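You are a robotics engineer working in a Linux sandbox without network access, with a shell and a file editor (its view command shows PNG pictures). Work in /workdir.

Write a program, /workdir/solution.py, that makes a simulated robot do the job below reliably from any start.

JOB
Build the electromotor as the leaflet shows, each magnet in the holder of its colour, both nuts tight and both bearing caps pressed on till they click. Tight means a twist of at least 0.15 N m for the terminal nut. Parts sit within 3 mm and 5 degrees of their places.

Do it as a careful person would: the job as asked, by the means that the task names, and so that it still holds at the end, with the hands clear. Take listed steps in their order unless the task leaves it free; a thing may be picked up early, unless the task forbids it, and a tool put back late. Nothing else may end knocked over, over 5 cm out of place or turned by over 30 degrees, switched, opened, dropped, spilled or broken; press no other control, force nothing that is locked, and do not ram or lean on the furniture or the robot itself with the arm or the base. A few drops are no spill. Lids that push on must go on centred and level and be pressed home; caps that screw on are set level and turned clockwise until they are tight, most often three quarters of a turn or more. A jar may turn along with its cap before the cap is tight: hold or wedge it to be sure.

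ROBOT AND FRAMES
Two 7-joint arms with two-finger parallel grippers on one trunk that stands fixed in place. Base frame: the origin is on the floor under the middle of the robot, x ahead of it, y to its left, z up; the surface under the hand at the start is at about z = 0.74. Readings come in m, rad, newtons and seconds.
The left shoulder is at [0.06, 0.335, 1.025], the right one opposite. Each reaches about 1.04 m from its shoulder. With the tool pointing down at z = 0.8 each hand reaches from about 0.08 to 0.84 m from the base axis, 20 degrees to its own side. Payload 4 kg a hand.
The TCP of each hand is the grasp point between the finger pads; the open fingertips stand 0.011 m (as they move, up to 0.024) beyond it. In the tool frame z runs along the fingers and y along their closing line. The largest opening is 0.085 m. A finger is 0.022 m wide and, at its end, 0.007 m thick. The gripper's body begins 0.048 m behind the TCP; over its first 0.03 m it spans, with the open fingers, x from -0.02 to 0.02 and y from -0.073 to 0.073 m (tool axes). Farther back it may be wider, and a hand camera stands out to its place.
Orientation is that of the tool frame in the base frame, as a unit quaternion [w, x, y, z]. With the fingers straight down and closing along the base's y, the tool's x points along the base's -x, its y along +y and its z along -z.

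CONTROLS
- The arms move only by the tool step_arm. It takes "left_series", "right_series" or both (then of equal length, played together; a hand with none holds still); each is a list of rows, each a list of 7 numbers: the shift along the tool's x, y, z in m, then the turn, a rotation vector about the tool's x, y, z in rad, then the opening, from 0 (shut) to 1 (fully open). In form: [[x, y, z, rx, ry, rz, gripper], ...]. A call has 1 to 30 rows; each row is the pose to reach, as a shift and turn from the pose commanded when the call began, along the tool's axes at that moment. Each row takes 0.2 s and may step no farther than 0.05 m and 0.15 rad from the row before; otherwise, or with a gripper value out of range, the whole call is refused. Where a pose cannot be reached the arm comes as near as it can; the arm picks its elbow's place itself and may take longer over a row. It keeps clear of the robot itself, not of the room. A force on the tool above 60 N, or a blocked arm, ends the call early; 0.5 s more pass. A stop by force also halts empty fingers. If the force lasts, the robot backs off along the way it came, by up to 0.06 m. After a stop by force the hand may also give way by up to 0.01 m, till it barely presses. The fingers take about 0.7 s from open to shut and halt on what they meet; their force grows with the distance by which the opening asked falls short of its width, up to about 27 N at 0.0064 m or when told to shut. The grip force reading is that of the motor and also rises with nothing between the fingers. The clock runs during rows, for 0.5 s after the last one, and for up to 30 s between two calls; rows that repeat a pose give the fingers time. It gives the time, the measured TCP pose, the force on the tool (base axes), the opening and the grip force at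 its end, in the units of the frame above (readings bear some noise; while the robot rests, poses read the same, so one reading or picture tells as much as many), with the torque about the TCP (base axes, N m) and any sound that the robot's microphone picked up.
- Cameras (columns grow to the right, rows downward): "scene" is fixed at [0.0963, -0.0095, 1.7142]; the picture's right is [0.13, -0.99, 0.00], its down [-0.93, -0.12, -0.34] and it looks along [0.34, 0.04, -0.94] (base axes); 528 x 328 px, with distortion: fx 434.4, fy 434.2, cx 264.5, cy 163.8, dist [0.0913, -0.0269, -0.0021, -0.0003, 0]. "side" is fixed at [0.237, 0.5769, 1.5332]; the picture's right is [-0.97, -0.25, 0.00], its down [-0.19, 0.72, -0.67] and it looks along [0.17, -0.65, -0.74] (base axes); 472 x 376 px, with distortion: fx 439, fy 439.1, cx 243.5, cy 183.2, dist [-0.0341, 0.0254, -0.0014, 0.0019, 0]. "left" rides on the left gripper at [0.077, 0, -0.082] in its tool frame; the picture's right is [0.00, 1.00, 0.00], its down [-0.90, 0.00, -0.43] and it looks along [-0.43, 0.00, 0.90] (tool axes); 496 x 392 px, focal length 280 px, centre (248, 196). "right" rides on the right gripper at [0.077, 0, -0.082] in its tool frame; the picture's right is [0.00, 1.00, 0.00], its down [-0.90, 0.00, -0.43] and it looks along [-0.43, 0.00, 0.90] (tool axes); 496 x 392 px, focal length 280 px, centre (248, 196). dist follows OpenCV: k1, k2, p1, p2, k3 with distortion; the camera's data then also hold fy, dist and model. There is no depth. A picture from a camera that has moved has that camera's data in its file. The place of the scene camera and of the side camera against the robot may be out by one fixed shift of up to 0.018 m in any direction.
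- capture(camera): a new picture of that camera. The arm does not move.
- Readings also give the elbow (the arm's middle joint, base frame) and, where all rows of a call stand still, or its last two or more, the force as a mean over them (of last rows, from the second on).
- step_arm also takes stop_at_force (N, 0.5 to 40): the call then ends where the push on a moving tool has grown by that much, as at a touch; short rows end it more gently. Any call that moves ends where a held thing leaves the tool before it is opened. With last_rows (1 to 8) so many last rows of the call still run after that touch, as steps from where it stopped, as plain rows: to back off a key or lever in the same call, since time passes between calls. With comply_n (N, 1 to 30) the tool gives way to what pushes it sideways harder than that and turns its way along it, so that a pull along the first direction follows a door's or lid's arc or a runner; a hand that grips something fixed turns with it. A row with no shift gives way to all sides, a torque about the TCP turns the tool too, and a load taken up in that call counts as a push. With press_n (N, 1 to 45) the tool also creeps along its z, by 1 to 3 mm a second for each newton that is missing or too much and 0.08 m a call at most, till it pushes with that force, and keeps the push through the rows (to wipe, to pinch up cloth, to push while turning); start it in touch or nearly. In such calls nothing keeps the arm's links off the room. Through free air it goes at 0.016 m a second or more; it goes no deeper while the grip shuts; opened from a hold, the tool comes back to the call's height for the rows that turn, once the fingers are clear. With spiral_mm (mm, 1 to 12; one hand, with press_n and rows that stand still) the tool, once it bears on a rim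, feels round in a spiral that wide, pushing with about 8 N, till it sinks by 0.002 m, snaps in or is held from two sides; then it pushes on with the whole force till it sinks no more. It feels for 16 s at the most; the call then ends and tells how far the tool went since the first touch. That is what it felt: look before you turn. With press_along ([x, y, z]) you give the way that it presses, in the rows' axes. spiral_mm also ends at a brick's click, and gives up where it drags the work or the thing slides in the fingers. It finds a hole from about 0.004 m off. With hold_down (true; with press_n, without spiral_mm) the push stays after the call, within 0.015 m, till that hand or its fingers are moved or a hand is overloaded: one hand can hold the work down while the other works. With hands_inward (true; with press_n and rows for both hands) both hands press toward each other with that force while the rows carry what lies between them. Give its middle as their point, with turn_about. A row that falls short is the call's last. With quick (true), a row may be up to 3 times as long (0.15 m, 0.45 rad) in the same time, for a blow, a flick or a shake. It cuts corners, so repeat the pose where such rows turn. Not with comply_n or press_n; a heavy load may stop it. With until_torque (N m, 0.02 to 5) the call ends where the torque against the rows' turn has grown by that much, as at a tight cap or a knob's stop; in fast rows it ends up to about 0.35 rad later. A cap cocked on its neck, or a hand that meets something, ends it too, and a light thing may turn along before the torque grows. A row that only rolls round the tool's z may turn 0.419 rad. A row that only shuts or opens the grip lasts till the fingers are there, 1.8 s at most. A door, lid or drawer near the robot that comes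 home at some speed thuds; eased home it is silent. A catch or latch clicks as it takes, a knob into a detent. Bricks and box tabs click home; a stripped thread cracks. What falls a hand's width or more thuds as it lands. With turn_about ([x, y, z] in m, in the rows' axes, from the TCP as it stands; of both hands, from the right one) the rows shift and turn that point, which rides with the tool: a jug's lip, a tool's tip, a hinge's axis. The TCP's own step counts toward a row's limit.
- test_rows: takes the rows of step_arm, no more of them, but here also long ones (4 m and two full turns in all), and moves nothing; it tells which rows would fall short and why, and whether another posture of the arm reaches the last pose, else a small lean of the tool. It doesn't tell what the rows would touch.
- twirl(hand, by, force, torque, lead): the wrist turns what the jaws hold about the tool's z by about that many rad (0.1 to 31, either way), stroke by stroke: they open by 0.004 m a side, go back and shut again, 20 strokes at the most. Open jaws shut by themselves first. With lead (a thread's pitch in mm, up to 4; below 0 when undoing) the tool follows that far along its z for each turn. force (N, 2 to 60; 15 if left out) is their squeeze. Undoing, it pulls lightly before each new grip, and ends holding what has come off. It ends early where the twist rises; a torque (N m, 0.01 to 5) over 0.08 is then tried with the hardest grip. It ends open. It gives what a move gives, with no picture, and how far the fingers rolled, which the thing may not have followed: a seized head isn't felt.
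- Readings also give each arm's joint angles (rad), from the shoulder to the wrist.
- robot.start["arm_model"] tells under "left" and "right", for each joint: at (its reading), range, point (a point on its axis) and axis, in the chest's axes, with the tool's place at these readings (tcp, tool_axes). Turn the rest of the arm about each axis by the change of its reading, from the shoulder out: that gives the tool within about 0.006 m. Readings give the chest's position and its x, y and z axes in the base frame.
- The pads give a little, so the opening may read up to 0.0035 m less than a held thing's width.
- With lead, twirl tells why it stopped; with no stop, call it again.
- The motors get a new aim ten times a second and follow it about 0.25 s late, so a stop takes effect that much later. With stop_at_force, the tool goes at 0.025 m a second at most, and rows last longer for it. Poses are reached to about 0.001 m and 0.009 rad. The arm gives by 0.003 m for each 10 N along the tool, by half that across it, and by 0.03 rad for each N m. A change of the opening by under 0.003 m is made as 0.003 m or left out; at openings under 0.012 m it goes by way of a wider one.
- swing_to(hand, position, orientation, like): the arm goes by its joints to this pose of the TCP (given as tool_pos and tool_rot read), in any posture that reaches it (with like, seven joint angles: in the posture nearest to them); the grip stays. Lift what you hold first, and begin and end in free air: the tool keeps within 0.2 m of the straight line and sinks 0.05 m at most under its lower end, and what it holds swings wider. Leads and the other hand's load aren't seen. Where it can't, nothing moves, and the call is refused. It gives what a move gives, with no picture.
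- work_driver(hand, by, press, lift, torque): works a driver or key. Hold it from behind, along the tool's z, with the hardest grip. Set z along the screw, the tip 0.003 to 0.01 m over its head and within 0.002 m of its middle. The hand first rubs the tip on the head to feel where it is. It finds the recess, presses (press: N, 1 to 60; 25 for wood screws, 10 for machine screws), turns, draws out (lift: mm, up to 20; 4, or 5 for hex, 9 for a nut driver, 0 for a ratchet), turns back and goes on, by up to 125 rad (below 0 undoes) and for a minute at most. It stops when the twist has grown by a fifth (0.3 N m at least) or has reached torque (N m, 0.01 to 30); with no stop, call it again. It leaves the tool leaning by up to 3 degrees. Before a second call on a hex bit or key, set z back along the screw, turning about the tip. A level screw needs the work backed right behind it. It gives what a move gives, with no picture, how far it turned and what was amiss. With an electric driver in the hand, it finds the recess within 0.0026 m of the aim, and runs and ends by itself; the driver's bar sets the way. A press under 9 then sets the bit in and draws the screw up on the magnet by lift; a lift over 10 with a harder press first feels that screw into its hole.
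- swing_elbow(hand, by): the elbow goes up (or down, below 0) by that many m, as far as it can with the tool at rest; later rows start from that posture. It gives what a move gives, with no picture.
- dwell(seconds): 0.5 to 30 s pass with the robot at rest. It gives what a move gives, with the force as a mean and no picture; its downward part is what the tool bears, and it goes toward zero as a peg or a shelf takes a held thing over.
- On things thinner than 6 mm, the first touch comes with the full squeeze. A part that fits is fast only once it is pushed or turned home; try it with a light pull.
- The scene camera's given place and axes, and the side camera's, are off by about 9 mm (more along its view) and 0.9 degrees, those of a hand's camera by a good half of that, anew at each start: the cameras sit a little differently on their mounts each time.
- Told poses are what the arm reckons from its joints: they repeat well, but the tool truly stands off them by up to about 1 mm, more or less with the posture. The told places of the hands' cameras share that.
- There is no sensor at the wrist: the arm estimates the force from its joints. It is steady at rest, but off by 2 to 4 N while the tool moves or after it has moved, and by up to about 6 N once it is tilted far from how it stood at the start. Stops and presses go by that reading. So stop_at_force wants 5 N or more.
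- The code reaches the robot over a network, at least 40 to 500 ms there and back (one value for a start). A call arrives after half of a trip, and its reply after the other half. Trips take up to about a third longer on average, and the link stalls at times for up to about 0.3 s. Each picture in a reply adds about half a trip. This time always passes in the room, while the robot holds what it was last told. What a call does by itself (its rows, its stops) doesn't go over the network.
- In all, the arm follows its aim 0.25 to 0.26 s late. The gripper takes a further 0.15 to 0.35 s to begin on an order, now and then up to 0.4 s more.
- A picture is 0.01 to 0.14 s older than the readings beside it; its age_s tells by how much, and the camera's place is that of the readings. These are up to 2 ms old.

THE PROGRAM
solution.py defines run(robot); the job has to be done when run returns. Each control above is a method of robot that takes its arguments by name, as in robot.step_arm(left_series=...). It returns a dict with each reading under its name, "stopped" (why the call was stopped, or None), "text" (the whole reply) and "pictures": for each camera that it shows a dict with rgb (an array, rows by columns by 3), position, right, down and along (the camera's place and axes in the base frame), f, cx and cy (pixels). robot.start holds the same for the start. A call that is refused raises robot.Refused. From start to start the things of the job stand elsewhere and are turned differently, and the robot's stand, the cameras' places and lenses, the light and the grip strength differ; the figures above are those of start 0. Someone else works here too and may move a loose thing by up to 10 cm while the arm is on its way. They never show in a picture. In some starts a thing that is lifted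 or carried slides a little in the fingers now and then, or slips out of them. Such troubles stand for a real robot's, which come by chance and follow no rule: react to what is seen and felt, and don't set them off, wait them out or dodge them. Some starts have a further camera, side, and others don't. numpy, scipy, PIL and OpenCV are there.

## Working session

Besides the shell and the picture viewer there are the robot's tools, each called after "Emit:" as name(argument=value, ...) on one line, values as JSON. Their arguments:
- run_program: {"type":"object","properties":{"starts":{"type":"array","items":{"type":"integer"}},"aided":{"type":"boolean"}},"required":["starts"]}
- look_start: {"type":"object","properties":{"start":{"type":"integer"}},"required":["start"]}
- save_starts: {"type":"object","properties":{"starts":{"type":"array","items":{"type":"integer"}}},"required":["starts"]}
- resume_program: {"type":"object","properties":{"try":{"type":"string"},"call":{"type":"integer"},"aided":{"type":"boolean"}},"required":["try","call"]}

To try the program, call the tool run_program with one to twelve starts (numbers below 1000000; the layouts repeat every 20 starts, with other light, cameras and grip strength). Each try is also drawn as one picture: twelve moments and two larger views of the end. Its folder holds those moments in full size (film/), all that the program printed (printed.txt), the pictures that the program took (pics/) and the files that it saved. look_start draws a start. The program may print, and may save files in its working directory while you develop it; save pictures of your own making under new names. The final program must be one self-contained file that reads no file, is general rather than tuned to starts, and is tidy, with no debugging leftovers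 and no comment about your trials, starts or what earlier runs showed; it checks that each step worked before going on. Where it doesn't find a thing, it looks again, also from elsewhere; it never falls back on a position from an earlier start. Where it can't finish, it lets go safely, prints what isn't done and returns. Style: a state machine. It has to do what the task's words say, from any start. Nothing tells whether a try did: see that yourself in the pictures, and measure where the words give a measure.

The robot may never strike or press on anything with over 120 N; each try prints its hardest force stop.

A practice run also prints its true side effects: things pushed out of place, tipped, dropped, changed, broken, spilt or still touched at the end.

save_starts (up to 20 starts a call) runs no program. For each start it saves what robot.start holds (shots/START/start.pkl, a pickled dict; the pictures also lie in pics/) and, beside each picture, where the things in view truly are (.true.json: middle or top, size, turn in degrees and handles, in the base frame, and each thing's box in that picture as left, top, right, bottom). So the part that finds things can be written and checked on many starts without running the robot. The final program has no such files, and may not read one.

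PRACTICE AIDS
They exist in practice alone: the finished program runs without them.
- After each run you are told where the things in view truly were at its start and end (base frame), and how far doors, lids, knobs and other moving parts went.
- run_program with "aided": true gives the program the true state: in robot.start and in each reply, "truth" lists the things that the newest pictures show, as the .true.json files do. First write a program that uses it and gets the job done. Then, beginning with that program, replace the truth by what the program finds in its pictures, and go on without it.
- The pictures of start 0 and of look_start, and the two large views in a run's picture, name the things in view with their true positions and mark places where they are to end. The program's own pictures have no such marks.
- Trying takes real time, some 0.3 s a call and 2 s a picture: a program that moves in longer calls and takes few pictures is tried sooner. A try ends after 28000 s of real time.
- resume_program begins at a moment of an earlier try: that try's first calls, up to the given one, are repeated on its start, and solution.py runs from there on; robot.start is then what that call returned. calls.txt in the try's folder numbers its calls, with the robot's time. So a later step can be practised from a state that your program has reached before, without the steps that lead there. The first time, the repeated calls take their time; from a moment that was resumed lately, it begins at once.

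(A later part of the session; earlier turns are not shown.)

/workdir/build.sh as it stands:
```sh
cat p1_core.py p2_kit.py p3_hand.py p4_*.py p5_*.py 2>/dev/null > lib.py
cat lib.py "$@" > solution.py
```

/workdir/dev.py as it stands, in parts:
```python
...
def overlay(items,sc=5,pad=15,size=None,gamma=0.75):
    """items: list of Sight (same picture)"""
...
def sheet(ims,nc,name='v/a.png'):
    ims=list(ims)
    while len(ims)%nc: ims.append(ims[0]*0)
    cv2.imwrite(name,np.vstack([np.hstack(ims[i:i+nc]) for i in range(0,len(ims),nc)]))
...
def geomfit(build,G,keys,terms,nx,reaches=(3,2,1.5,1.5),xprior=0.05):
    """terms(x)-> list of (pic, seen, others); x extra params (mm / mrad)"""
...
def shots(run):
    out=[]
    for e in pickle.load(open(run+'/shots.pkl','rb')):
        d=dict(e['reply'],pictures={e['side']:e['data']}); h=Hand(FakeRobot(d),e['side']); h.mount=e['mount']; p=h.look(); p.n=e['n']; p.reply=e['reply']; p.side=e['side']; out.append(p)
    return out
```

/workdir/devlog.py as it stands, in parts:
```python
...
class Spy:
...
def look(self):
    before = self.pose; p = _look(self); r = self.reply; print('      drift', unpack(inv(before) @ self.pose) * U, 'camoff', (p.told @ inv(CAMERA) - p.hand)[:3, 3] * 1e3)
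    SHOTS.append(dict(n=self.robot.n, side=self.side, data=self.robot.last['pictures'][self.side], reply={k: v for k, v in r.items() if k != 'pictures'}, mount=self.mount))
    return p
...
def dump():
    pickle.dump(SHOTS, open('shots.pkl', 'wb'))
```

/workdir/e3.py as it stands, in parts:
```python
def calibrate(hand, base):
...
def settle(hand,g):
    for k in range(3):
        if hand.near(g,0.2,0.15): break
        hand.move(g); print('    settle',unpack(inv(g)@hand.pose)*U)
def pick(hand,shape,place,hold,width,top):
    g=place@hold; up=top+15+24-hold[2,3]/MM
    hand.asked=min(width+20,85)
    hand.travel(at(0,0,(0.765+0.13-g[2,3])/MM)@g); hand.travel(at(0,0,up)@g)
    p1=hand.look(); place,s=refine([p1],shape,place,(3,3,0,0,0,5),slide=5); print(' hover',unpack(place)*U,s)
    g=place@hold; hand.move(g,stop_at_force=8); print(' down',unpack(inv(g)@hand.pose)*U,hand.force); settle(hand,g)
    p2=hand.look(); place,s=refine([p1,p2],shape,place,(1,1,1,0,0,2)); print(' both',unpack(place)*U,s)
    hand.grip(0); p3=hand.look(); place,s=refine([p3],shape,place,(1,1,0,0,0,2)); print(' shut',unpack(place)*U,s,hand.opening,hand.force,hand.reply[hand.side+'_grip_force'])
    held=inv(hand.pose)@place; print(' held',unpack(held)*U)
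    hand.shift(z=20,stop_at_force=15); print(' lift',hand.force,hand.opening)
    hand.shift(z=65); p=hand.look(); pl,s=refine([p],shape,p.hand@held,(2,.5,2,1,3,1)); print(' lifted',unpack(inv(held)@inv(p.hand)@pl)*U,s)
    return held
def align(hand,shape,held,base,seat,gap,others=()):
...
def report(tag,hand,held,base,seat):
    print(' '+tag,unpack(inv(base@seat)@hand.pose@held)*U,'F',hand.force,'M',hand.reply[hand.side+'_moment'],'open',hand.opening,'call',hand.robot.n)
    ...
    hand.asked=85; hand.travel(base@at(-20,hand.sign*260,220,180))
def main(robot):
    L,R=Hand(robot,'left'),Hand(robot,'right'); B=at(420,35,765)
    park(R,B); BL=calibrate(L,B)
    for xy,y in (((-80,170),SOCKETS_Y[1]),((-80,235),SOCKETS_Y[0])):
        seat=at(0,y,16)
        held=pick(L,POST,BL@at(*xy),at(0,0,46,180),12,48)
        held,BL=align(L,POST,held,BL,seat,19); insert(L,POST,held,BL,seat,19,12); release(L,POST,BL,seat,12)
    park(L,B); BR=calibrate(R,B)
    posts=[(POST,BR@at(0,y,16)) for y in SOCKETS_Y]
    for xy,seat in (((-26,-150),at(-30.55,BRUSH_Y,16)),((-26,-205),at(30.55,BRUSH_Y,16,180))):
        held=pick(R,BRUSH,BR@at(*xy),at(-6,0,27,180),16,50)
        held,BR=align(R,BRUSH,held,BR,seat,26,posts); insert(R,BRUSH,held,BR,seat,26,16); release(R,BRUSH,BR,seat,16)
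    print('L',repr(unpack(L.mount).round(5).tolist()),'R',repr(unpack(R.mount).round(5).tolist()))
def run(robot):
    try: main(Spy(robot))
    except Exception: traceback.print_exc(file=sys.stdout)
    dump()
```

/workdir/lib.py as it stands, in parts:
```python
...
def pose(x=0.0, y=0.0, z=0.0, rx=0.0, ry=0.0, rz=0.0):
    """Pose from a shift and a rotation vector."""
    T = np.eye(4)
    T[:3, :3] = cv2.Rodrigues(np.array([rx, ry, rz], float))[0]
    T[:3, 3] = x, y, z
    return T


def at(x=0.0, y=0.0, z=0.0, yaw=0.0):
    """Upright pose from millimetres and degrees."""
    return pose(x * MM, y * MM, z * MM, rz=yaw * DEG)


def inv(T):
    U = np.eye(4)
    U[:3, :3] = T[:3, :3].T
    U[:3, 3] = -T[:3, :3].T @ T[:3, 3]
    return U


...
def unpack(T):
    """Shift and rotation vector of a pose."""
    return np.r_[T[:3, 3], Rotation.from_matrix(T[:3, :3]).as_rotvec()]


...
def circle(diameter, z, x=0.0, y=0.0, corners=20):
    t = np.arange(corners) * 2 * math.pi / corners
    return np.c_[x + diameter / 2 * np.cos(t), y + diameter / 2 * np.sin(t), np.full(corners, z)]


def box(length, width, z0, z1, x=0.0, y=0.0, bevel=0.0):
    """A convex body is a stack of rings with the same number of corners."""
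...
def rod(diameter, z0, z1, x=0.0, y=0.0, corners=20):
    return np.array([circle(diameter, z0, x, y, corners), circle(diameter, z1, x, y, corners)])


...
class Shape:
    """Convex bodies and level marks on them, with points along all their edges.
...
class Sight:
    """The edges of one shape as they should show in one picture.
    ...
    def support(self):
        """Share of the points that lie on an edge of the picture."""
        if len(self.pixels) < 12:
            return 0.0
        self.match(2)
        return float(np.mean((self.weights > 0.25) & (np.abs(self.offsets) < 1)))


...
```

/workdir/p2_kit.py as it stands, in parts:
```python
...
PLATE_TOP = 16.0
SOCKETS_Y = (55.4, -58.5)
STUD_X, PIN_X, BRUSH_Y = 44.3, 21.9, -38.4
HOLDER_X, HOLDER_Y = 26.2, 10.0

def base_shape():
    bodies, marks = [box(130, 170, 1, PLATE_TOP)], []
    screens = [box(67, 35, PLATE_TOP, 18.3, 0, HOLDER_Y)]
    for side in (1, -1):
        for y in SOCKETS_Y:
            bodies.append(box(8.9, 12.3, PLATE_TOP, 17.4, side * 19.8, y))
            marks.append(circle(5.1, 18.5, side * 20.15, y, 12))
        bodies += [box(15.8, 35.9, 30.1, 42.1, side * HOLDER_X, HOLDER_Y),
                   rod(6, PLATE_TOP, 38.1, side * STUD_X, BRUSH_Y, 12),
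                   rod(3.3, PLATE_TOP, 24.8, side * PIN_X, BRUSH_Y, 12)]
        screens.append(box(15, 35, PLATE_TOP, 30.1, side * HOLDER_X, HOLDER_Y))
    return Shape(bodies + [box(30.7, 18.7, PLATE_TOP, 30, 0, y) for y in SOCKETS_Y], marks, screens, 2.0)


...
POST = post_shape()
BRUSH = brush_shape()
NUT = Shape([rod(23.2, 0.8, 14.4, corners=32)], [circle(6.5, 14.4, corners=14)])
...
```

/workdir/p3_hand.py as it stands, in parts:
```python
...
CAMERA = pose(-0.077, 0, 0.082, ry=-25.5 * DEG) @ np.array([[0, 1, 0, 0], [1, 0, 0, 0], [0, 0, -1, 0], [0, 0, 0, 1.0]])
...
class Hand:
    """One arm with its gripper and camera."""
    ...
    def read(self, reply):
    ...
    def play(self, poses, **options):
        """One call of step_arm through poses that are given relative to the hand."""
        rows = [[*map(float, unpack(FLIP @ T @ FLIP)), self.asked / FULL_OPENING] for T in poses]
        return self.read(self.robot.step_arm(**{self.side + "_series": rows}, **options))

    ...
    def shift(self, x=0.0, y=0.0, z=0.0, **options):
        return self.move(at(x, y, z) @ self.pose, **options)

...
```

View /workdir/start0/pics/000_scene.png

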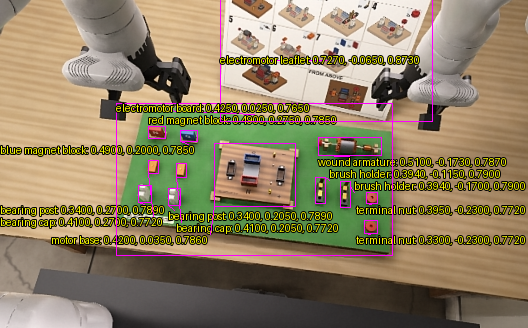

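```bash
cd /workdir && ls runs runs/005_start0 runs/005_start0/pics | head -80; cat runs/005_start0/printed.txt | grep -v drift | head -150; cat g1.py; cat shots/0/pics/*left*.true.json | head -60
```

```text
runs:
002_start0
003_start0
004_start0
005_start0

runs/005_start0:
calls.txt
film
film.png
pics
printed.txt
shots.pkl
solution.py

runs/005_start0/pics:
000_left.json
000_left.png
000_right.json
000_right.png
000_scene.json
000_scene.png
000_side.json
000_side.png
006_left.json
006_left.png
010_left.json
010_left.png
014_left.json
014_left.png
018_left.json
018_left.png
023_left.json
023_left.png
030_left.json
030_left.png
034_left.json
034_left.png
039_left.json
039_left.png
044_left.json
044_left.png
047_left.json
047_left.png
051_left.json
051_left.png
058_left.json
058_left.png
065_left.json
065_left.png
073_left.json
073_left.png
076_left.json
076_left.png
081_left.json
081_left.png
086_left.json
086_left.png
090_left.json
090_left.png
093_left.json
093_left.png
100_left.json
100_left.png
107_right.json
107_right.png
110_right.json
110_right.png
114_right.json
114_right.png
117_right.json
117_right.png
122_right.json
122_right.png
129_right.json
129_right.png
132_right.json
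132_right.png
137_right.json
137_right.png
view [ 0.02  0.4  -0.1  -0.14  0.17 -0.06] wrist 43.71667976848181 49.09288861772422 camoff [-1.23 -0.74 -0.72]
view [ 0.32  0.2   0.5   0.22 -0.13 -0.1 ] wrist 44.919891138256546 51.99434994064171 camoff [-1.38 -0.81 -0.72]
view [-0.28  0.1   0.2  -0.19  0.25  0.07] wrist -33.804509912718565 -41.31355044475232 camoff [-1.14 -0.92 -0.83]
view [-0.08 -0.6  -0.8   0.08  0.03  0.11] wrist -32.60129854294384 -38.89051821243547 camoff [-1.06 -0.97 -0.34]
mount [-0.7   2.63 -6.23 -0.59  0.09  0.04] [-0.01  0.07  0.02] base [420.33  35.96 765.28  -0.04   0.02   0.1 ] [0.8, 0.61, 0.59, 0.79, 0.9, 0.78]
   [420.22  36.18 764.64  -0.04   0.02   0.12]
   [420.34  35.82 765.52  -0.04   0.02   0.08]
   [420.41  35.95 765.46  -0.04   0.02   0.13]
   [419.96  36.06 764.25  -0.04   0.02   0.14]
 hover [340.07 205.36 765.19  -0.04   0.02  -0.04] 0.8783783783783784
 down [-0.01 -0.31 -0.49  0.07 -0.21  0.04] [-0.6 -1.2 -0.2]
    settle [ 0.09  0.69 -0.09 -0.39  0.37  0.04]
    settle [-0.21 -0.41 -0.19  0.07 -0.09  0.04]
    settle [-0.31  0.39 -0.09  0.07 -0.09  0.04]
 both [340.63 205.52 766.33  -0.04   0.02   0.12] 0.8586049284578696
 shut [340.65 205.35 766.34  -0.04   0.02  -1.24] 0.8235294117647058 11.9 [-0.8 -1.8 -0.6] 26.3
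 held [ -0.45  -0.35 -44.66   0.17   0.13 178.8 ]
 lift [-0.4 -1.4 -0.3] 11.9
 lifted [ 0.25  0.05  1.03 -0.12  0.93 -0.47] 0.8235294117647058
 inhand [-0.09 -0.06  0.   -0.06  0.27  0.13] 0.8166666666666667
 base [420.06  36.1  765.71  -0.04   0.02   0.12] 0.9511278195488722 err [ 0.4   0.68 18.49  0.21  0.32  0.29]
 inhand [-0.    0.03 -0.   -0.09  0.06 -0.32] 0.8151260504201681
 base [420.27  36.13 765.74  -0.04   0.02   0.14] 0.9291044776119403 err [-0.12  0.26 19.45 -0.17 -0.01 -0.4 ]
 inhand [-0.01  0.04  0.    0.07  0.    0.05] 0.8151260504201681
 base [420.12  36.01 765.59  -0.04   0.02   0.13] 0.930841121495327 err [ 0.01 -0.68 18.41 -0.1   0.01  0.16]
   [43 step_arm t=67.0] stopped in row 6 (left hand): the force on the tool changed by as much as was asked; the commanded pose now lies on the row's line, as far along as the tool got
 in [ 0.66  0.9  11.71  0.51  0.09  0.13] F [-0.5 -0.7 -2.1] M [0.18, 0.0, 0.0] open 11.9 call 43
 placed [ 0.29  0.19  0.97  0.07  0.5  -0.33] 0.8709677419354839 0.9410852713178295 call 47
 hover [339.97 270.22 765.44  -0.04   0.02   0.13] 0.8716216216216216
 down [ 0.29 -0.24  0.26 -0.39 -0.09 -0.13] [-1.  -0.4  0. ]
    settle [-0.01 -0.24  0.06  0.19  0.02 -0.13]
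    settle [-0.01 -0.24  0.06  0.19  0.02 -0.13]
    settle [-0.01  0.66 -0.84 -0.39 -0.09  0.44]
 both [340.4  270.2  766.11  -0.04   0.02   0.1 ] 0.840818759936407
 shut [340.45 270.02 766.11  -0.04   0.02  -1.38] 0.7966101694915254 11.9 [-0.4  0.3  0.3] 26.9
 held [ -0.51  -0.31 -44.59   0.09  -0.48 178.12]
 lift [ 0.5  0.4 -1.5] 11.9
 lifted [ 0.29 -0.04  1.15  0.17  0.96  0.56] 0.8067226890756303
 inhand [-0.1  -0.03  0.    0.15  0.27  0.31] 0.8319327731092437
 base [419.87  35.9  765.92  -0.04   0.02   0.38] 0.8609022556390977 err [ 0.79  1.75 18.83  0.26  0.08 -0.13]
 inhand [-0.02  0.01  0.    0.01  0.04  0.09] 0.8319327731092437
 base [419.96  35.49 765.53  -0.04   0.02   0.42] 0.8726591760299626 err [-0.1   0.37 19.22  0.26  0.12 -0.08]
 inhand [-0.01  0.01  0.    0.02  0.01  0.01] 0.8151260504201681
 base [419.85  35.53 765.76  -0.04   0.02   0.42] 0.8596153846153847 err [-0.07 -0.33 18.89 -0.2   0.07  0.44]
   [77 step_arm t=114.5] stopped in row 5 (left hand): the force on the tool changed by as much as was asked; the commanded pose now lies on the row's line, as far along as the tool got
 in [ 0.19 -0.12 12.59 -0.2   0.01  0.05] F [-0.6 -0.2  0. ] M [0.05, -0.11, 0.05] open 11.9 call 77
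 placed [ 0.69 -0.22  0.69  0.11  0.15  0.53] 0.6532258064516129 0.875 call 81
view [ 0.02 -0.4  -0.2  -0.19  0.16  0.05] wrist 24.694480970138482 43.30769052691708 camoff [ 0.09  0.33 -0.12]
view [0.42 0.5  0.5  0.23 0.01 0.06] wrist 21.772396214971284 45.69912653029232 camoff [ 0.01  0.22 -0.22]
view [ 0.52  0.   -0.2   0.13 -0.21  0.17] wrist -55.51961034817677 -47.308881200474445 camoff [ 0.31  0.68 -0.02]
view [ 0.12 -0.2   0.1  -0.   -0.11 -0.24] wrist -52.196455136417995 -44.85172572368006 camoff [0.25 0.32 0.04]
mount [  0.37 -10.66   4.71  -0.59  -0.27  -0.45] [0.01 0.07 0.04] base [419.85  35.29 765.09  -0.01  -0.09   0.38] [0.77, 0.51, 0.5, 0.54, 0.98, 0.71]
   [419.86  34.87 764.57  -0.01  -0.09   0.34]
   [419.83  35.46 765.21  -0.01  -0.09   0.39]
   [419.9   35.26 765.19  -0.01  -0.09   0.41]
   [419.72  35.3  764.58  -0.01  -0.09   0.32]
 hover [ 393.79 -115.05  765.07   -0.01   -0.09    0.17] 0.9310344827586207
 down [-0.15  0.04 -0.26  0.1   0.03  0.06] [-3.1 -0.9  1.2]
    settle [-0.15  0.04 -0.16  0.1   0.03  0.06]
    settle [-0.15  0.04 -0.16  0.1   0.03  0.06]
    settle [0.75 0.13 1.04 0.1  0.03 0.06]
 both [ 394.35 -114.96  766.15   -0.01   -0.09    0.2 ] 0.9161519986275519
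 shut [ 394.36 -114.93  766.15   -0.01   -0.09   -0.3 ] 0.8487394957983193 15.9 [-2.2 -0.5  0.5] 26.7
 held [ -7.23  -0.15 -26.86   0.05  -0.69 179.58]
 lift [-1.7  0.2 -2.8] 15.9
 lifted [-0.37  0.02  0.27 -0.14  1.61 -0.2 ] 0.8604651162790697
 inhand [-0.26 -0.03  0.   -0.11  0.83 -0.05] 0.8739495798319328
 base [420.36  35.72 765.33  -0.01  -0.09   0.45] 0.9136276391554703 err [-1.26 -0.96 26.26 -0.26  0.85 -0.36]
 inhand [-0.21  0.02  0.    0.03  0.55  0.  ] 0.8217054263565892
 base [420.3   35.68 765.36  -0.01  -0.09   0.43] 0.9206642066420664 err [ 0.06  0.52 26.05 -0.09  0.43  0.14]
 inhand [-0.06  0.03  0.    0.03  0.19 -0.02] 0.8449612403100775
 base [420.16  35.57 765.21  -0.01  -0.09   0.42] 0.9294990723562152 err [ 0.39 -0.13 25.87 -0.01  0.11  0.14]
   [124 step_arm t=184.0] stopped in row 10 (right hand): the force on the tool changed by as much as was asked; the commanded pose now lies on the row's line, as far along as the tool got
 in [ 0.43 -0.32  1.46 -0.03  0.15  0.22] F [-1.4  0.7  3.9] M [0.0, -0.1, 0.11] open 15.9 call 124
 placed [ 0.23 -0.46  0.52  0.01  0.41  0.52] 0.9333333333333333 0.8663522012578616 call 128
 hover [ 393.73 -169.92  765.2    -0.01   -0.09    0.11] 0.9364161849710982
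 down [-0.11  0.17 -0.19  0.22  0.03  0.11] [-1.6 -0.9 -1.1]
    settle [-0.01 -0.33  0.11 -0.35  0.03  0.11]
    settle [-0.11  0.27  0.01  0.22  0.14  0.11]
    settle [-0.01 -0.03  0.11 -0.35 -0.43  0.11]
 both [ 394.2  -169.99  766.05   -0.01   -0.09    0.13] 0.9225908032093866
 shut [ 394.3  -170.07  766.05   -0.01   -0.09    1.1 ] 0.811965811965812 15.9 [-2.5 -2.4  0.9] 27.5
 held [  -6.88    0.4   -26.2    -0.74    0.42 -179.06]
 lift [-1.   0.3 -1. ] 15.9
 lifted [0.06 0.04 0.29 0.13 0.42 0.07] 0.8448275862068966
 inhand [-0.44  0.15 -0.   -0.06 -0.14 -0.07] 0.8717948717948718
 base [419.66  35.45 765.41  -0.01  -0.09   0.46] 0.8825688073394495 err [-1.15  0.05 25.67  0.02 -0.19 -0.16]
 inhand [ 0.03  0.01 -0.    0.04 -0.15 -0.01] 0.8888888888888888
 base [419.65  35.38 765.49  -0.01  -0.09   0.44] 0.8631386861313869 err [-0.26  0.15 25.64 -0.01  0.14 -0.16]
 inhand [ 0.02  0.02 -0.    0.03 -0.08 -0.03] 0.8888888888888888
 base [419.54  35.41 765.55  -0.01  -0.09   0.48] 0.8855098389982111 err [-0.03  0.17 25.98  0.02  0.06  0.29]
   [158 step_arm t=235.4] stopped in row 11 (right hand): the force on the tool changed by as much as was asked; the commanded pose now lies on the row's line, as far along as the tool got
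 in [-0.2   0.1   0.47  0.08  0.09  0.36] F [-0.3 -1.5  0.5] M [0.29, 0.05, 0.04] open 15.9 call 158
 placed [ 0.22  0.51  0.58  0.03 -1.64 -0.5 ] 0.8758169934640523 0.851063829787234 call 162
L [-0.0773, -0.0007, 0.08875, 1.96949, 1.96892, 0.45801] R [-0.08459, 0.00037, 0.07316, 1.9595, 1.97273, 0.44921]
from dev import *
from scipy.optimize import least_squares
log=pickle.load(open('runs/003_start0/log.pkl','rb'))
G=dict(pl=129.5,pw=169.5,pz=15.8,sl=29,sw=17,sz=30,s1=56,s2=-57,tl=48,tw=12,tz=17.5,scx=20,scd=5,scz=19,hx=26,hy=10,hl=15.5,hw=36,hz=42,hz0=29,yw=34,yz=18.5,ux=44,uy=-38,ud=5.5,uz=38,px=22,pd=3.6,pz2=25)
def base(g):
    g=type('G',(),g)
    B=[box(g.pl,g.pw,1,g.pz)];M=[]
    for y in (g.s1,g.s2):
        B+=[box(g.sl,g.sw,g.pz,g.sz,0,y)]
        for s in (1,-1):
            B+=[box((g.tl-g.sl)/2,g.tw,g.pz,g.tz,s*(g.tl+g.sl)/4,y)]; M+=[circle(g.scd,g.scz,s*g.scx,y,12)]
    for s in (1,-1):
        B+=[box(g.hl,g.hw,g.hz0,g.hz,s*g.hx,g.hy),rod(g.ud,g.pz,g.uz,s*g.ux,g.uy,12),rod(g.pd,g.pz,g.pz2,s*g.px,g.uy,12)]
    return Shape(B,M,[box(2*g.hx+g.hl-1,g.yw,g.pz,g.yz,0,g.hy)]+[box(g.hl-1,g.yw,g.pz,g.hz0,s*g.hx,g.hy) for s in (1,-1)])
FING=Shape(screens=[box(30,40,-80,12,0,s*61.5) for s in (1,-1)])
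views=[0,1,2,3,4,15,16,17,18]
pics={i:Picture(log[i][1]) for i in views}
def tool(i):
    T=np.eye(4);T[:3,:3]=log[i][3];T[:3,3]=log[i][2];return T
mount={'L':pose(-0.65e-3,4.64e-3,-6e-3,-.14*DEG,.29*DEG,.55*DEG),'R':np.eye(4)}
W=at(420,35,765)
if __name__=='__main__':
    sh=base(G); seen={}
    for i in views:
        cam=pics[i].told@mount['L' if i<15 else 'R']; S=inv(cam)@W; oth=[(FING,inv(cam)@tool(i))]
        for rep in range(2):
            x=fit(lambda v:[(pics[i],sh,S@pose(*v),oth)],[.01,.01,.01,.02,.02,.02],slide=20 if i>=15 else 5,reaches=(8,6,4,3,3,2)); S=S@pose(*x)
        seen[i]=S; print(i,Sight(pics[i],sh,S,oth).support(),unpack(inv(pics[i].told)@W@inv(S))*[1e3,1e3,1e3,57.3,57.3,57.3])
    keys=[k for k in G if k not in ('pz','s1','yw','yz')]
    for rep in range(4):
        sh=base(G); ss={i:Sight(pics[i],sh,seen[i],[(FING,inv(pics[i].told@mount['L' if i<15 else 'R'])@tool(i))]).match(3 if rep<2 else 1.5) for i in views}
        def res(x):
            g=dict(G); g.update({k:G[k]+x[j] for j,k in enumerate(keys)}); s2=cache(tuple(x[:len(keys)]),g); out=[]
            for n,i in enumerate(views):
                s=ss[i]; S=seen[i]@pose(*x[len(keys)+6*n:][:6]*1e-3); e=s2.edges[sh.edge[s.index]]
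                a=pics[i].project(carry(S,e[:,0])); b=pics[i].project(carry(S,e[:,1])); q=s.pixels+s.normals*s.offsets[:,None]
                d=(b-a)/np.linalg.norm(b-a,axis=1,keepdims=True); out.append(((q-a)[:,0]*d[:,1]-(q-a)[:,1]*d[:,0])*np.sqrt(s.weights))
            return np.r_[np.concatenate(out),x[:len(keys)]*0.3,(g['pl']+g['pw']-299.4)*100]
        C={}
        def cache(k,g):
            if k not in C: C[k]=base(g)
            return C[k]
        r=least_squares(res,np.zeros(len(keys)+6*len(views)),loss='cauchy',f_scale=0.4,max_nfev=8,diff_step=None)
        G.update({k:round(G[k]+float(r.x[j]),2) for j,k in enumerate(keys)})
        for n,i in enumerate(views): seen[i]=seen[i]@pose(*r.x[len(keys)+6*n:][:6]*1e-3)
        print(np.median(abs(r.fun)))
    print(G); sh=base(G)
    for i in views: print(i,unpack(inv(pics[i].told)@W@inv(seen[i]))*[1e3,1e3,1e3,57.3,57.3,57.3])
    pickle.dump((G,seen),open('g1.pkl','wb'))
    sheet([overlay([Sight(pics[i],sh,seen[i],[(FING,inv(pics[i].told@mount['L' if i<15 else 'R'])@tool(i))])],size=(1000,750)) for i in (0,2,4,18)],2)
{"time_s": 0.0, "things": [{"name": "bearing post", "centre": [0.34, 0.27, 0.789], "size": [0.012, 0.024, 0.048], "yaw": -90.0, "tilt": 0, "foot_top_z": [0.765, 0.813], "box": [292, 51, 309, 73]}, {"name": "bearing post", "centre": [0.34, 0.205, 0.789], "size": [0.012, 0.024, 0.048], "yaw": -90.0, "tilt": 0, "foot_top_z": [0.765, 0.813], "box": [246, 51, 256, 73]}, {"name": "wound armature", "centre": [0.51, -0.173, 0.787], "size": [0.038, 0.037, 0.144], "yaw": 0.0, "tilt": 90, "foot_top_z": [0.765, 0.809], "box": [0, 169, 62, 193]}, {"name": "red magnet block", "centre": [0.49, 0.275, 0.785], "size": [0.03, 0.01, 0.04], "yaw": -90.0, "tilt": 0, "foot_top_z": [0.765, 0.805], "box": [284, 162, 307, 176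]}, {"name": "blue magnet block", "centre": [0.49, 0.2, 0.785], "size": [0.03, 0.01, 0.04], "yaw": -90.0, "tilt": 0, "foot_top_z": [0.765, 0.805], "box": [237, 162, 257, 176]}, {"name": "brush holder", "centre": [0.394, -0.115, 0.79], "size": [0.016, 0.045, 0.05], "yaw": -90.0, "tilt": 0, "foot_top_z": [0.765, 0.815], "box": [11, 86, 44, 124]}, {"name": "brush holder", "centre": [0.394, -0.17, 0.79], "size": [0.016, 0.045, 0.05], "yaw": -90.0, "tilt": 0, "foot_top_z": [0.765, 0.815], "box": [0, 99, 7, 119]}, {"name": "bearing cap", "centre": [0.41, 0.27, 0.772], "size": [0.017, 0.029, 0.014], "yaw": -90.0, "tilt": 0, "foot_top_z": [0.765, 0.779], "box": [287, 103, 301, 125]}, {"name": "bearing cap", "centre": [0.41, 0.205, 0.772], "size": [0.017, 0.029, 0.014], "yaw": -90.0, "tilt": 0, "foot_top_z": [0.765, 0.779], "box": [245, 103, 256, 125]}, {"name": "terminal nut", "centre": [0.33, -0.23, 0.772], "size": [0.024, 0.024, 0.014], "yaw": -90.0, "tilt": 0, "foot_top_z": [0.765, 0.779]}, {"name": "terminal nut", "centre": [0.395, -0.23, 0.772], "size": [0.024, 0.024, 0.014], "yaw": -90.0, "tilt": 0, "foot_top_z": [0.765, 0.779]}, {"name": "electromotor leaflet", "centre": [0.727, -0.065, 0.873], "size": [0.42, 0.193, 0.265], "yaw": -97.0, "tilt": 0, "foot_top_z": [0.74, 1.005], "box": [0, 219, 224, 392]}, {"name": "motor base", "centre": [0.42, 0.035, 0.786], "size": [0.17, 0.13, 0.042], "yaw": -90.0, "tilt": 0, "foot_top_z": [0.765, 0.807], "box": [65, 74, 197, 164]}, {"name": "electromotor board", "centre": [0.425, 0.025, 0.765], "size": [0.6, 0.29, 0.051], "yaw": -90.0, "tilt": 0, "foot_top_z": [0.74, 0.791], "box": [0, 11, 343, 207]}]}
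```

```bash
cd /workdir && cat > g5.py <<'EOF'
from dev import *
P=shots('runs/005_start0')
G=dict(pl=129.5,pw=169.5,pz=16,sl=30.5,sw=18.5,sz=30,s1=55.2,s2=-58.2,tl=48.3,tw=12.2,tz=17.4,scx=20,scd=5,scz=18.5,hx=26,hy=10,hl=15.7,hw=35.7,hz=42,hz0=30,ux=44,uy=-38.2,ud=6,uz=38,px=21.9,pd=3.3,pz2=24.8,p0=1)
def build(g):
    B=[box(g.pl,g.pw,g.p0,g.pz)];M=[]
    for y in (g.s1,g.s2):
        B+=[box(g.sl,g.sw,g.pz,g.sz,0,y)]
        for s in (1,-1):
            B+=[box((g.tl-g.sl)/2,g.tw,g.pz,g.tz,s*(g.tl+g.sl)/4,y)]; M+=[circle(g.scd,g.scz,s*g.scx,y,12)]
    for s in (1,-1):
        B+=[box(g.hl,g.hw,g.hz0,g.hz,s*g.hx,g.hy),rod(g.ud,g.pz,g.uz,s*g.ux,g.uy,12),rod(g.pd,g.pz,g.pz2,s*g.px,g.uy,12)]
    return Shape(B,M,[box(67,35,g.pz,18.3,0,g.hy)]+[box(15,35,g.pz,g.hz0,s*g.hx,g.hy) for s in (1,-1)],2.0)
L=[p for p in P if p.side=='left'][:4]; R=[p for p in P if p.side=='right'][:4]
mL=inv(P[10].hand)@P[10].camera; mR=inv(P[-1].hand)@P[-1].camera
for p in P: p.hand2=p.told@inv(CAMERA)
B=at(420,35.3,765)
def terms(x):
    out=[]
    for k,(ps,m) in enumerate(((L,mL),(R,mR))):
        for j,p in enumerate(ps):
            cam=p.hand2@m@pose(*x[12*k:12*k+6])
            out.append((p,inv(cam)@B@pose(*x[12*k+6:12*k+12]),[(f,inv(cam)@T) for f,T in p.fingers]))
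    return out
if __name__=='__main__':
    keys=[k for k in G if k not in('pz','hy')]
    G2,X,sh=geomfit(build,G,keys,terms,24,reaches=(4,3,2,1.5,1.5),xprior=0.1)
    print(X*1e3)
    ss=[Sight(p,sh,S,o) for p,S,o in terms(X)]; print([round(s.support(),2) for s in ss])
    sheet([overlay([ss[i]],size=(900,700)) for i in (1,2,5,7)],2)
EOF
time python3 g5.py
```

```text
median 0.185 {'pl': 129.05, 'pw': 168.86, 'pz': 16, 'sl': 30.38, 'sw': 18.35, 'sz': 30.01, 's1': 54.88, 's2': -57.9, 'tl': 48.03, 'tw': 12.09, 'tz': 17.41, 'scx': 20.0, 'scd': 5.06, 'scz': 18.7, 'hx': 25.92, 'hy': 10, 'hl': 15.81, 'hw': 35.61, 'hz': 42.26, 'hz0': 30.25, 'ux': 43.94, 'uy': -37.96, 'ud': 5.94, 'uz': 37.93, 'px': 22.05, 'pd': 3.38, 'pz2': 23.72, 'p0': 14.74}
[-0.25  0.32  1.39  1.16  0.71 -1.3  -0.88 -0.14 -0.08  0.97 -0.25  2.94  0.73  1.62 -1.06  1.77 -3.36  9.25  0.07  0.25  2.93 -0.82 -1.43 -3.37]
[0.92, 0.86, 0.97, 0.96, 0.86, 0.84, 0.88, 0.9]
real	0m6.272s
user	0m9.521s
sys	0m0.232s
```

View /workdir/v/a.png

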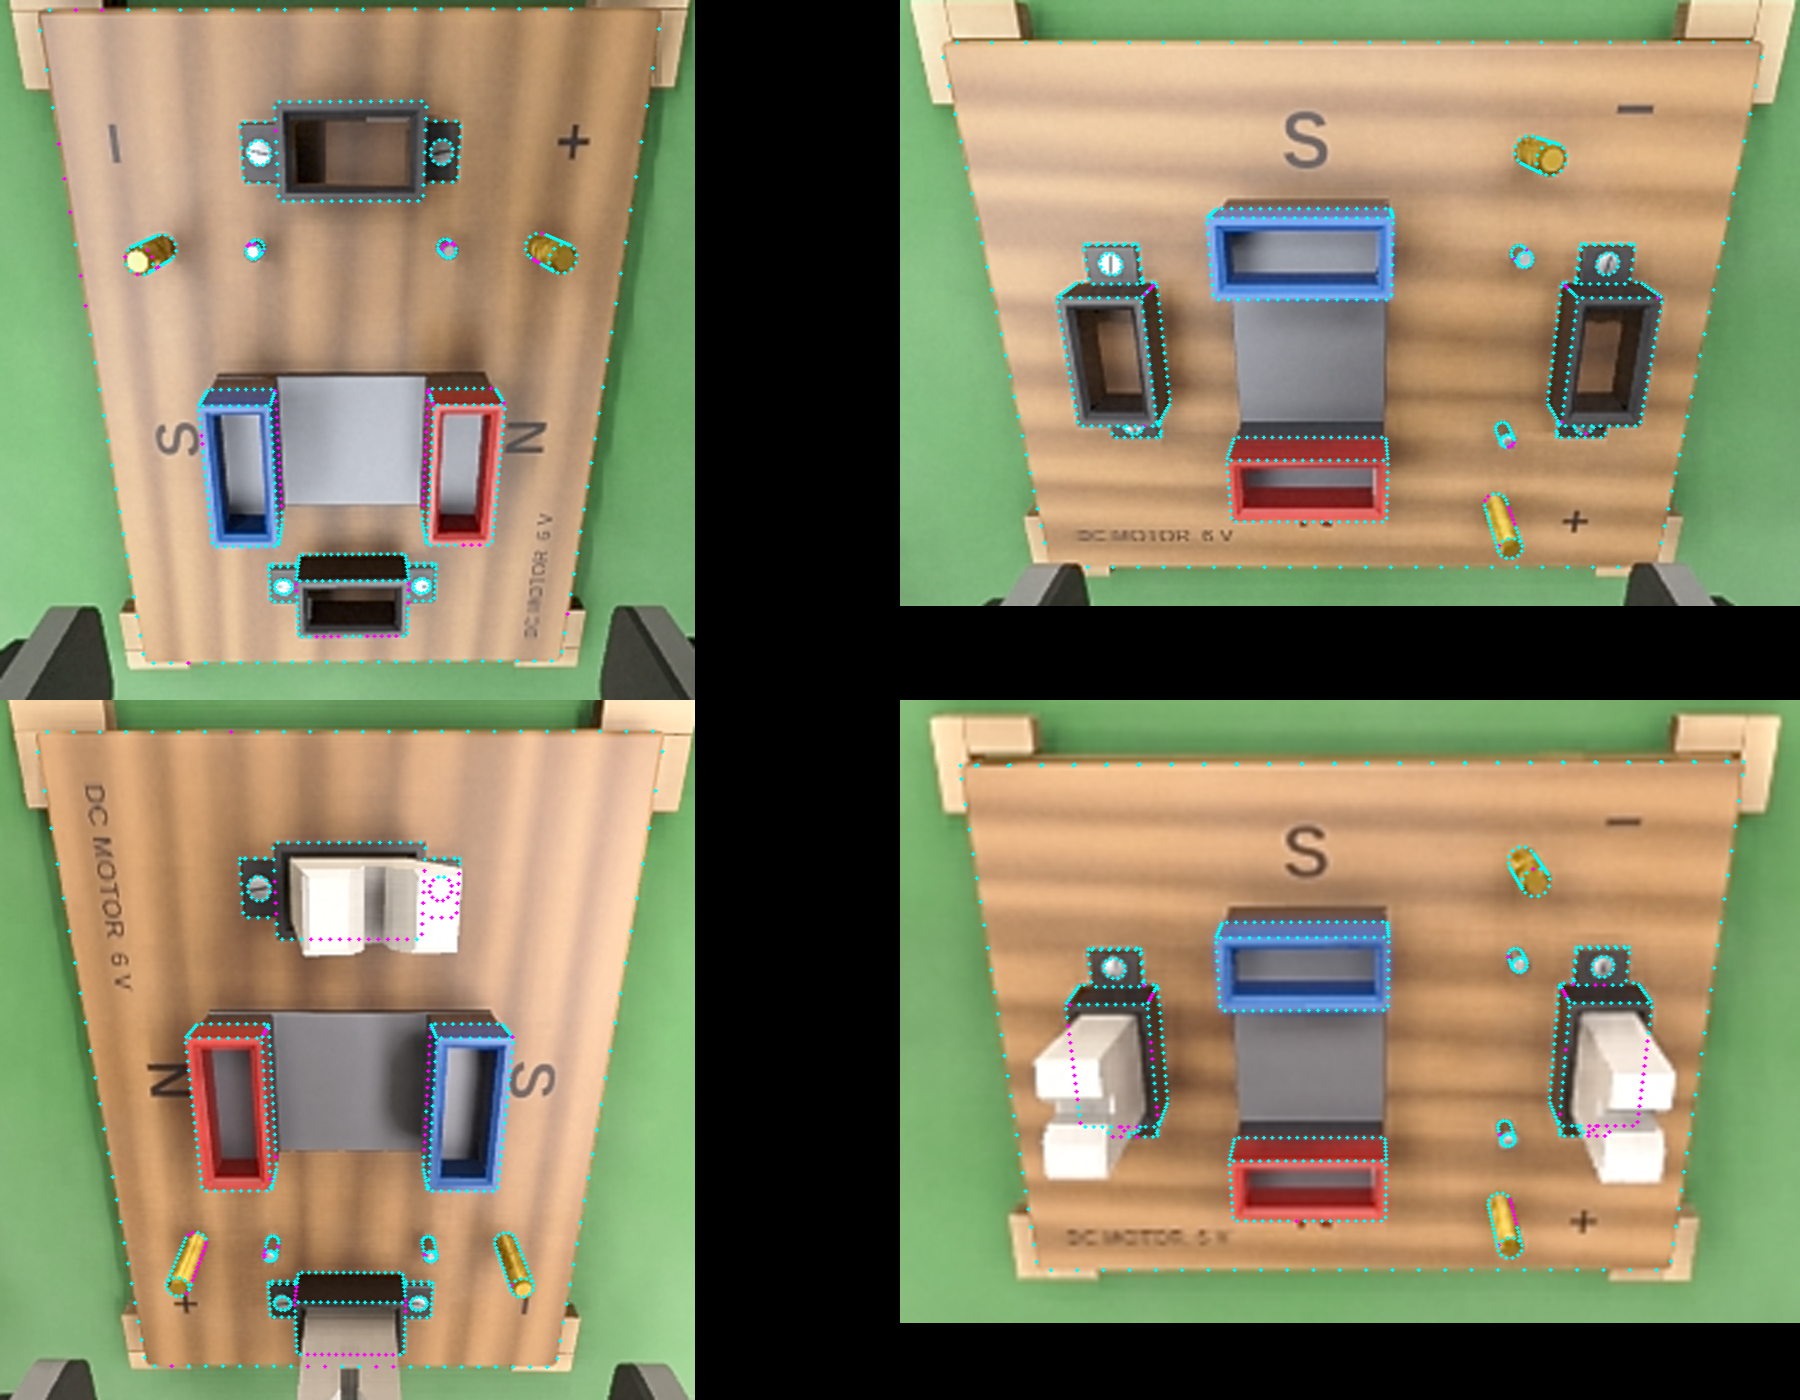

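```bash
cd /workdir && python3 - <<'EOF'
s=open('p2_kit.py').read()
s=s.replace('''SOCKETS_Y = (55.4, -58.5)
STUD_X, PIN_X, BRUSH_Y = 44.3, 21.9, -38.4
HOLDER_X, HOLDER_Y = 26.2, 10.0''','''SOCKETS_Y = (55.0, -58.0)
STUD_X, PIN_X, BRUSH_Y = 44.0, 22.0, -38.0
HOLDER_X, HOLDER_Y = 26.0, 10.0''')
s=s.replace('box(130, 170, 1, PLATE_TOP)','box(129, 168.9, 1, PLATE_TOP)').replace('box(8.9, 12.3, PLATE_TOP, 17.4, side * 19.8, y)','box(8.8, 12.1, PLATE_TOP, 17.4, side * 19.6, y)')
s=s.replace('circle(5.1, 18.5, side * 20.15, y, 12)','circle(5.1, 18.7, side * 20, y, 12)').replace('box(15.8, 35.9, 30.1, 42.1,','box(15.8, 35.6, 30.1, 42.2,').replace('38.1, side','38, side').replace('rod(3.3, PLATE_TOP, 24.8','rod(3.4, PLATE_TOP, 24').replace('box(30.7, 18.7,','box(30.4, 18.4,')
open('p2_kit.py','w').write(s)
s=open('devlog.py').read()
s=s.replace("; print('      drift', unpack(inv(before) @ self.pose) * U, 'camoff', (p.told @ inv(CAMERA) - p.hand)[:3, 3] * 1e3)","")
open('devlog.py','w').write(s)
s=open('e3.py').read()
s=s[:s.index('def main')]
s=s.replace('; settle(hand,g)','')
open('e_common.py','w').write(s+'''
def run(robot):
    try: main(Spy(robot))
    except Exception: traceback.print_exc(file=sys.stdout)
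    dump()
''')
EOF
cat > e4.py <<'EOF'
def main(robot):
    L,R=Hand(robot,'left'),Hand(robot,'right'); B=at(420,35,765)
    R.asked=85
    BR=calibrate(R,B)
    print('R',repr(unpack(R.mount).round(5).tolist()),'B',repr(unpack(BR).round(5).tolist()))
    others=[(POST,BR@at(0,y,16)) for y in SOCKETS_Y]+[(BRUSH,BR@at(-30.45,BRUSH_Y,16)),(BRUSH,BR@at(30.45,BRUSH_Y,16,180))]
    seat=at(-44,BRUSH_Y,28)
    held=pick(R,NUT,BR@at(-90,-265),at(0,0,30.5,180),24,14)
    held,BR=align(R,NUT,held,BR,seat,15,others)
    R.shift(z=-18,stop_at_force=6,pace=3); report('in',R,held,BR,seat); R.look()
    R.play([np.eye(4)]*8,press_n=5); report('pressed',R,held,BR,seat); R.look()
    for k in range(3):
        r=R.read(robot.twirl(hand='right',by=4,lead=1.0,torque=0.2)); report('twirl',R,held,BR,seat); R.asked=R.opening; R.look()
    R.shift(z=50); R.look()
EOF
sh build.sh devlog.py e_common.py e4.py
```

```text
(no output)
```

Emit:
resume_program(try="005_start0", call=163, aided=true)

```text
start 0: the program ran to its end; ended at 374 s after 55 calls; force stops 0; side effects: none; picture: runs/006_start0/film.png
truly, at the start (base frame, m): bearing post middle [0.34, 0.27, 0.789], turned -90.0 degrees; bearing post middle [0.34, 0.205, 0.789], turned -90.0 degrees; wound armature middle [0.51, -0.173, 0.787], turned 0.0 degrees; red magnet block middle [0.49, 0.275, 0.785], turned -90.0 degrees; blue magnet block middle [0.49, 0.2, 0.785], turned -90.0 degrees; brush holder middle [0.394, -0.115, 0.79], turned -90.0 degrees; brush holder middle [0.394, -0.17, 0.79], turned -90.0 degrees; bearing cap middle [0.41, 0.27, 0.772], turned -90.0 degrees; bearing cap middle [0.41, 0.205, 0.772], turned -90.0 degrees; terminal nut middle [0.33, -0.23, 0.772], turned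 -90.0 degrees; terminal nut middle [0.395, -0.23, 0.772], turned -90.0 degrees; electromotor leaflet middle [0.727, -0.065, 0.873], turned -97.0 degrees; motor base middle [0.42, 0.035, 0.786], turned -90.0 degrees; electromotor board middle [0.425, 0.025, 0.765], turned -90.0 degrees
truly, at the end (base frame, m): bearing post middle [0.419, 0.09, 0.805], turned -90.0 degrees; bearing post middle [0.42, -0.023, 0.805], turned -90.0 degrees; wound armature middle [0.51, -0.173, 0.787], turned 0.0 degrees; red magnet block middle [0.49, 0.275, 0.785], turned -90.0 degrees; blue magnet block middle [0.49, 0.2, 0.785], turned -90.0 degrees; brush holder middle [0.39, -0.003, 0.806], turned -89.0 degrees; brush holder middle [0.45, -0.003, 0.806], turned 90.0 degrees; bearing cap middle [0.41, 0.27, 0.772], turned -90.0 degrees; bearing cap middle [0.41, 0.205, 0.772], turned -90.0 degrees; terminal nut middle [0.376, -0.003, 0.804], turned -61.0 degrees; terminal nut middle [0.395, -0.23, 0.772], turned -90.0 degrees; motor base middle [0.42, 0.035, 0.786], turned -90.0 degrees; electromotor board middle [0.425, 0.025, 0.765], turned -90.0 degrees; electromotor leaflet middle [0.727, -0.065, 0.873], turned -97.0 degrees
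08881200474445 camoff [0.   0.39 0.09]
view [ 0.62  0.4   0.8  -0.1   0.    0.07] wrist -49.67544083784237 -44.85172572368006 camoff [ 0.    0.45 -0.3 ]
mount [ 0.77 -9.88  5.16 -0.47 -0.34 -0.49] [ 0.23  0.05 -0.08] base [420.27  35.11 766.11   0.09  -0.04   0.46] [0.63, 0.51, 0.53, 0.54, 0.93, 0.17]
   [420.19  35.19 766.25   0.09  -0.04   0.47]
   [420.28  35.12 766.2    0.09  -0.04   0.51]
   [420.29  35.14 765.95   0.09  -0.04   0.44]
   [420.33  35.03 766.65   0.09  -0.04   0.4 ]
R [-0.0837, 0.00077, 0.07309, 1.95971, 1.97393, 0.44576] B [0.42027, 0.03511, 0.76611, 0.00161, -0.00078, 0.00796]
 hover [ 330.5  -230.19  765.61    0.09   -0.05    2.53] 0.8015873015873016
 down [ 0.97 -0.18  0.59  0.09 -0.16 -0.24] [-1.3 -0.7  1.3]
 both [ 330.45 -230.1   765.6     0.09   -0.05    2.87] 0.7759856630824373
 shut [ 330.38 -230.05  765.6     0.09   -0.05    2.81] 0.7419354838709677 23.5 [-0.7 -1.   1.5] 26.8
 held [  -0.54    0.17  -30.89   -0.24   -0.15 -179.43]
 lift [-0.2 -1.4 -0.7] 23.5
 lifted [-1.8   0.04 -1.48  0.11 -0.4   0.04] 0.6774193548387096
 inhand [ 0.02 -0.05  0.    0.05 -0.02 -0.02] 0.6829268292682927
 base [420.12  35.12 766.05   0.09  -0.04   0.49] 0.9130434782608695 err [ 0.55 -0.92 15.35 -0.15  0.04  0.04]
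 inhand [-0.01 -0.06 -0.   -0.14 -0.02 -0.04] 0.6885245901639344
 base [420.15  35.22 765.88   0.09  -0.04   0.51] 0.9056974459724951 err [ 0.4   0.05 15.32 -0.28  0.02 -0.01]
 inhand [-0.01 -0.05  0.   -0.19 -0.   -0.04] 0.680327868852459
 base [420.23  35.26 765.98   0.09  -0.04   0.49] 0.9189723320158103 err [-0.57 -0.14 14.33 -0.47  0.01 -0.04]
   [38 step_arm t=297.5] stopped in row 5 (right hand): the force on the tool changed by as much as was asked; the commanded pose now lies on the row's line, as far along as the tool got
 in [ 0.01  0.29  5.62  0.19 -0.16 -0.01] F [-1.4  0.3  1.9] M [-0.11, -0.19, -0.01] open 23.5 call 38
 pressed [ 0.01  0.29  5.62  0.19 -0.16 -0.01] F [-1.9 -0.4  6. ] M [-0.14, -0.14, -0.01] open 23.5 call 41
   [44 twirl t=324.4] fingers rolled: 3.997 | strokes: 3
 twirl [ -0.27  -0.49   4.92   0.12   0.01 -47.92] F [-2.5 -1.1 -1.1] M [0.21, -0.23, -0.04] open 35.7 call 44
   [47 twirl t=346.6] fingers rolled: 3.997 | strokes: 3
 twirl [ -0.94  -0.17   4.52   0.37  -0.05 -96.18] F [-0.6  0.5 -0.3] M [0.0, 0.0, -0.02] open 35.7 call 47
   [50 twirl t=368.3] fingers rolled: 3.997 | strokes: 2
 twirl [  -1.3     0.35    4.62    0.19   -0.11 -143.91] F [-0.3 -1.3  2.4] M [0.21, 0.03, -0.05] open 35.1 call 50
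```

```bash
cd /workdir && cat > sv.py <<'EOF'
# sheet of program pictures: python3 sv.py run i0 i1 [crop x0 y0 x1 y1] 
import sys,pickle,cv2,numpy as np
S=pickle.load(open(f'runs/{sys.argv[1]}/shots.pkl','rb'))
idx=eval(sys.argv[2]); crop=[int(a) for a in sys.argv[3:7]] or [0,0,496,392]
nc=int(sys.argv[7]) if len(sys.argv)>7 else 3
ims=[]
for i in idx:
    im=S[i]['data']['rgb'][crop[1]:crop[3],crop[0]:crop[2],::-1]; sc=1800/nc/im.shape[1]
    im=cv2.resize((255*(im/255.)**0.8).astype(np.uint8),None,fx=sc,fy=sc,interpolation=cv2.INTER_CUBIC)
    cv2.putText(im,f"{i} call {S[i]['n']}",(5,22),0,0.7,(0,255,255),2); ims.append(im)
while len(ims)%nc: ims.append(ims[0]*0)
cv2.imwrite('v/a.png',np.vstack([np.hstack(ims[i:i+nc]) for i in range(0,len(ims),nc)])); print(len(S))
EOF
python3 sv.py 006_start0 "[4,5,7,10,11,13,14,15,16]" 100 80 400 320
```

```text
17
```

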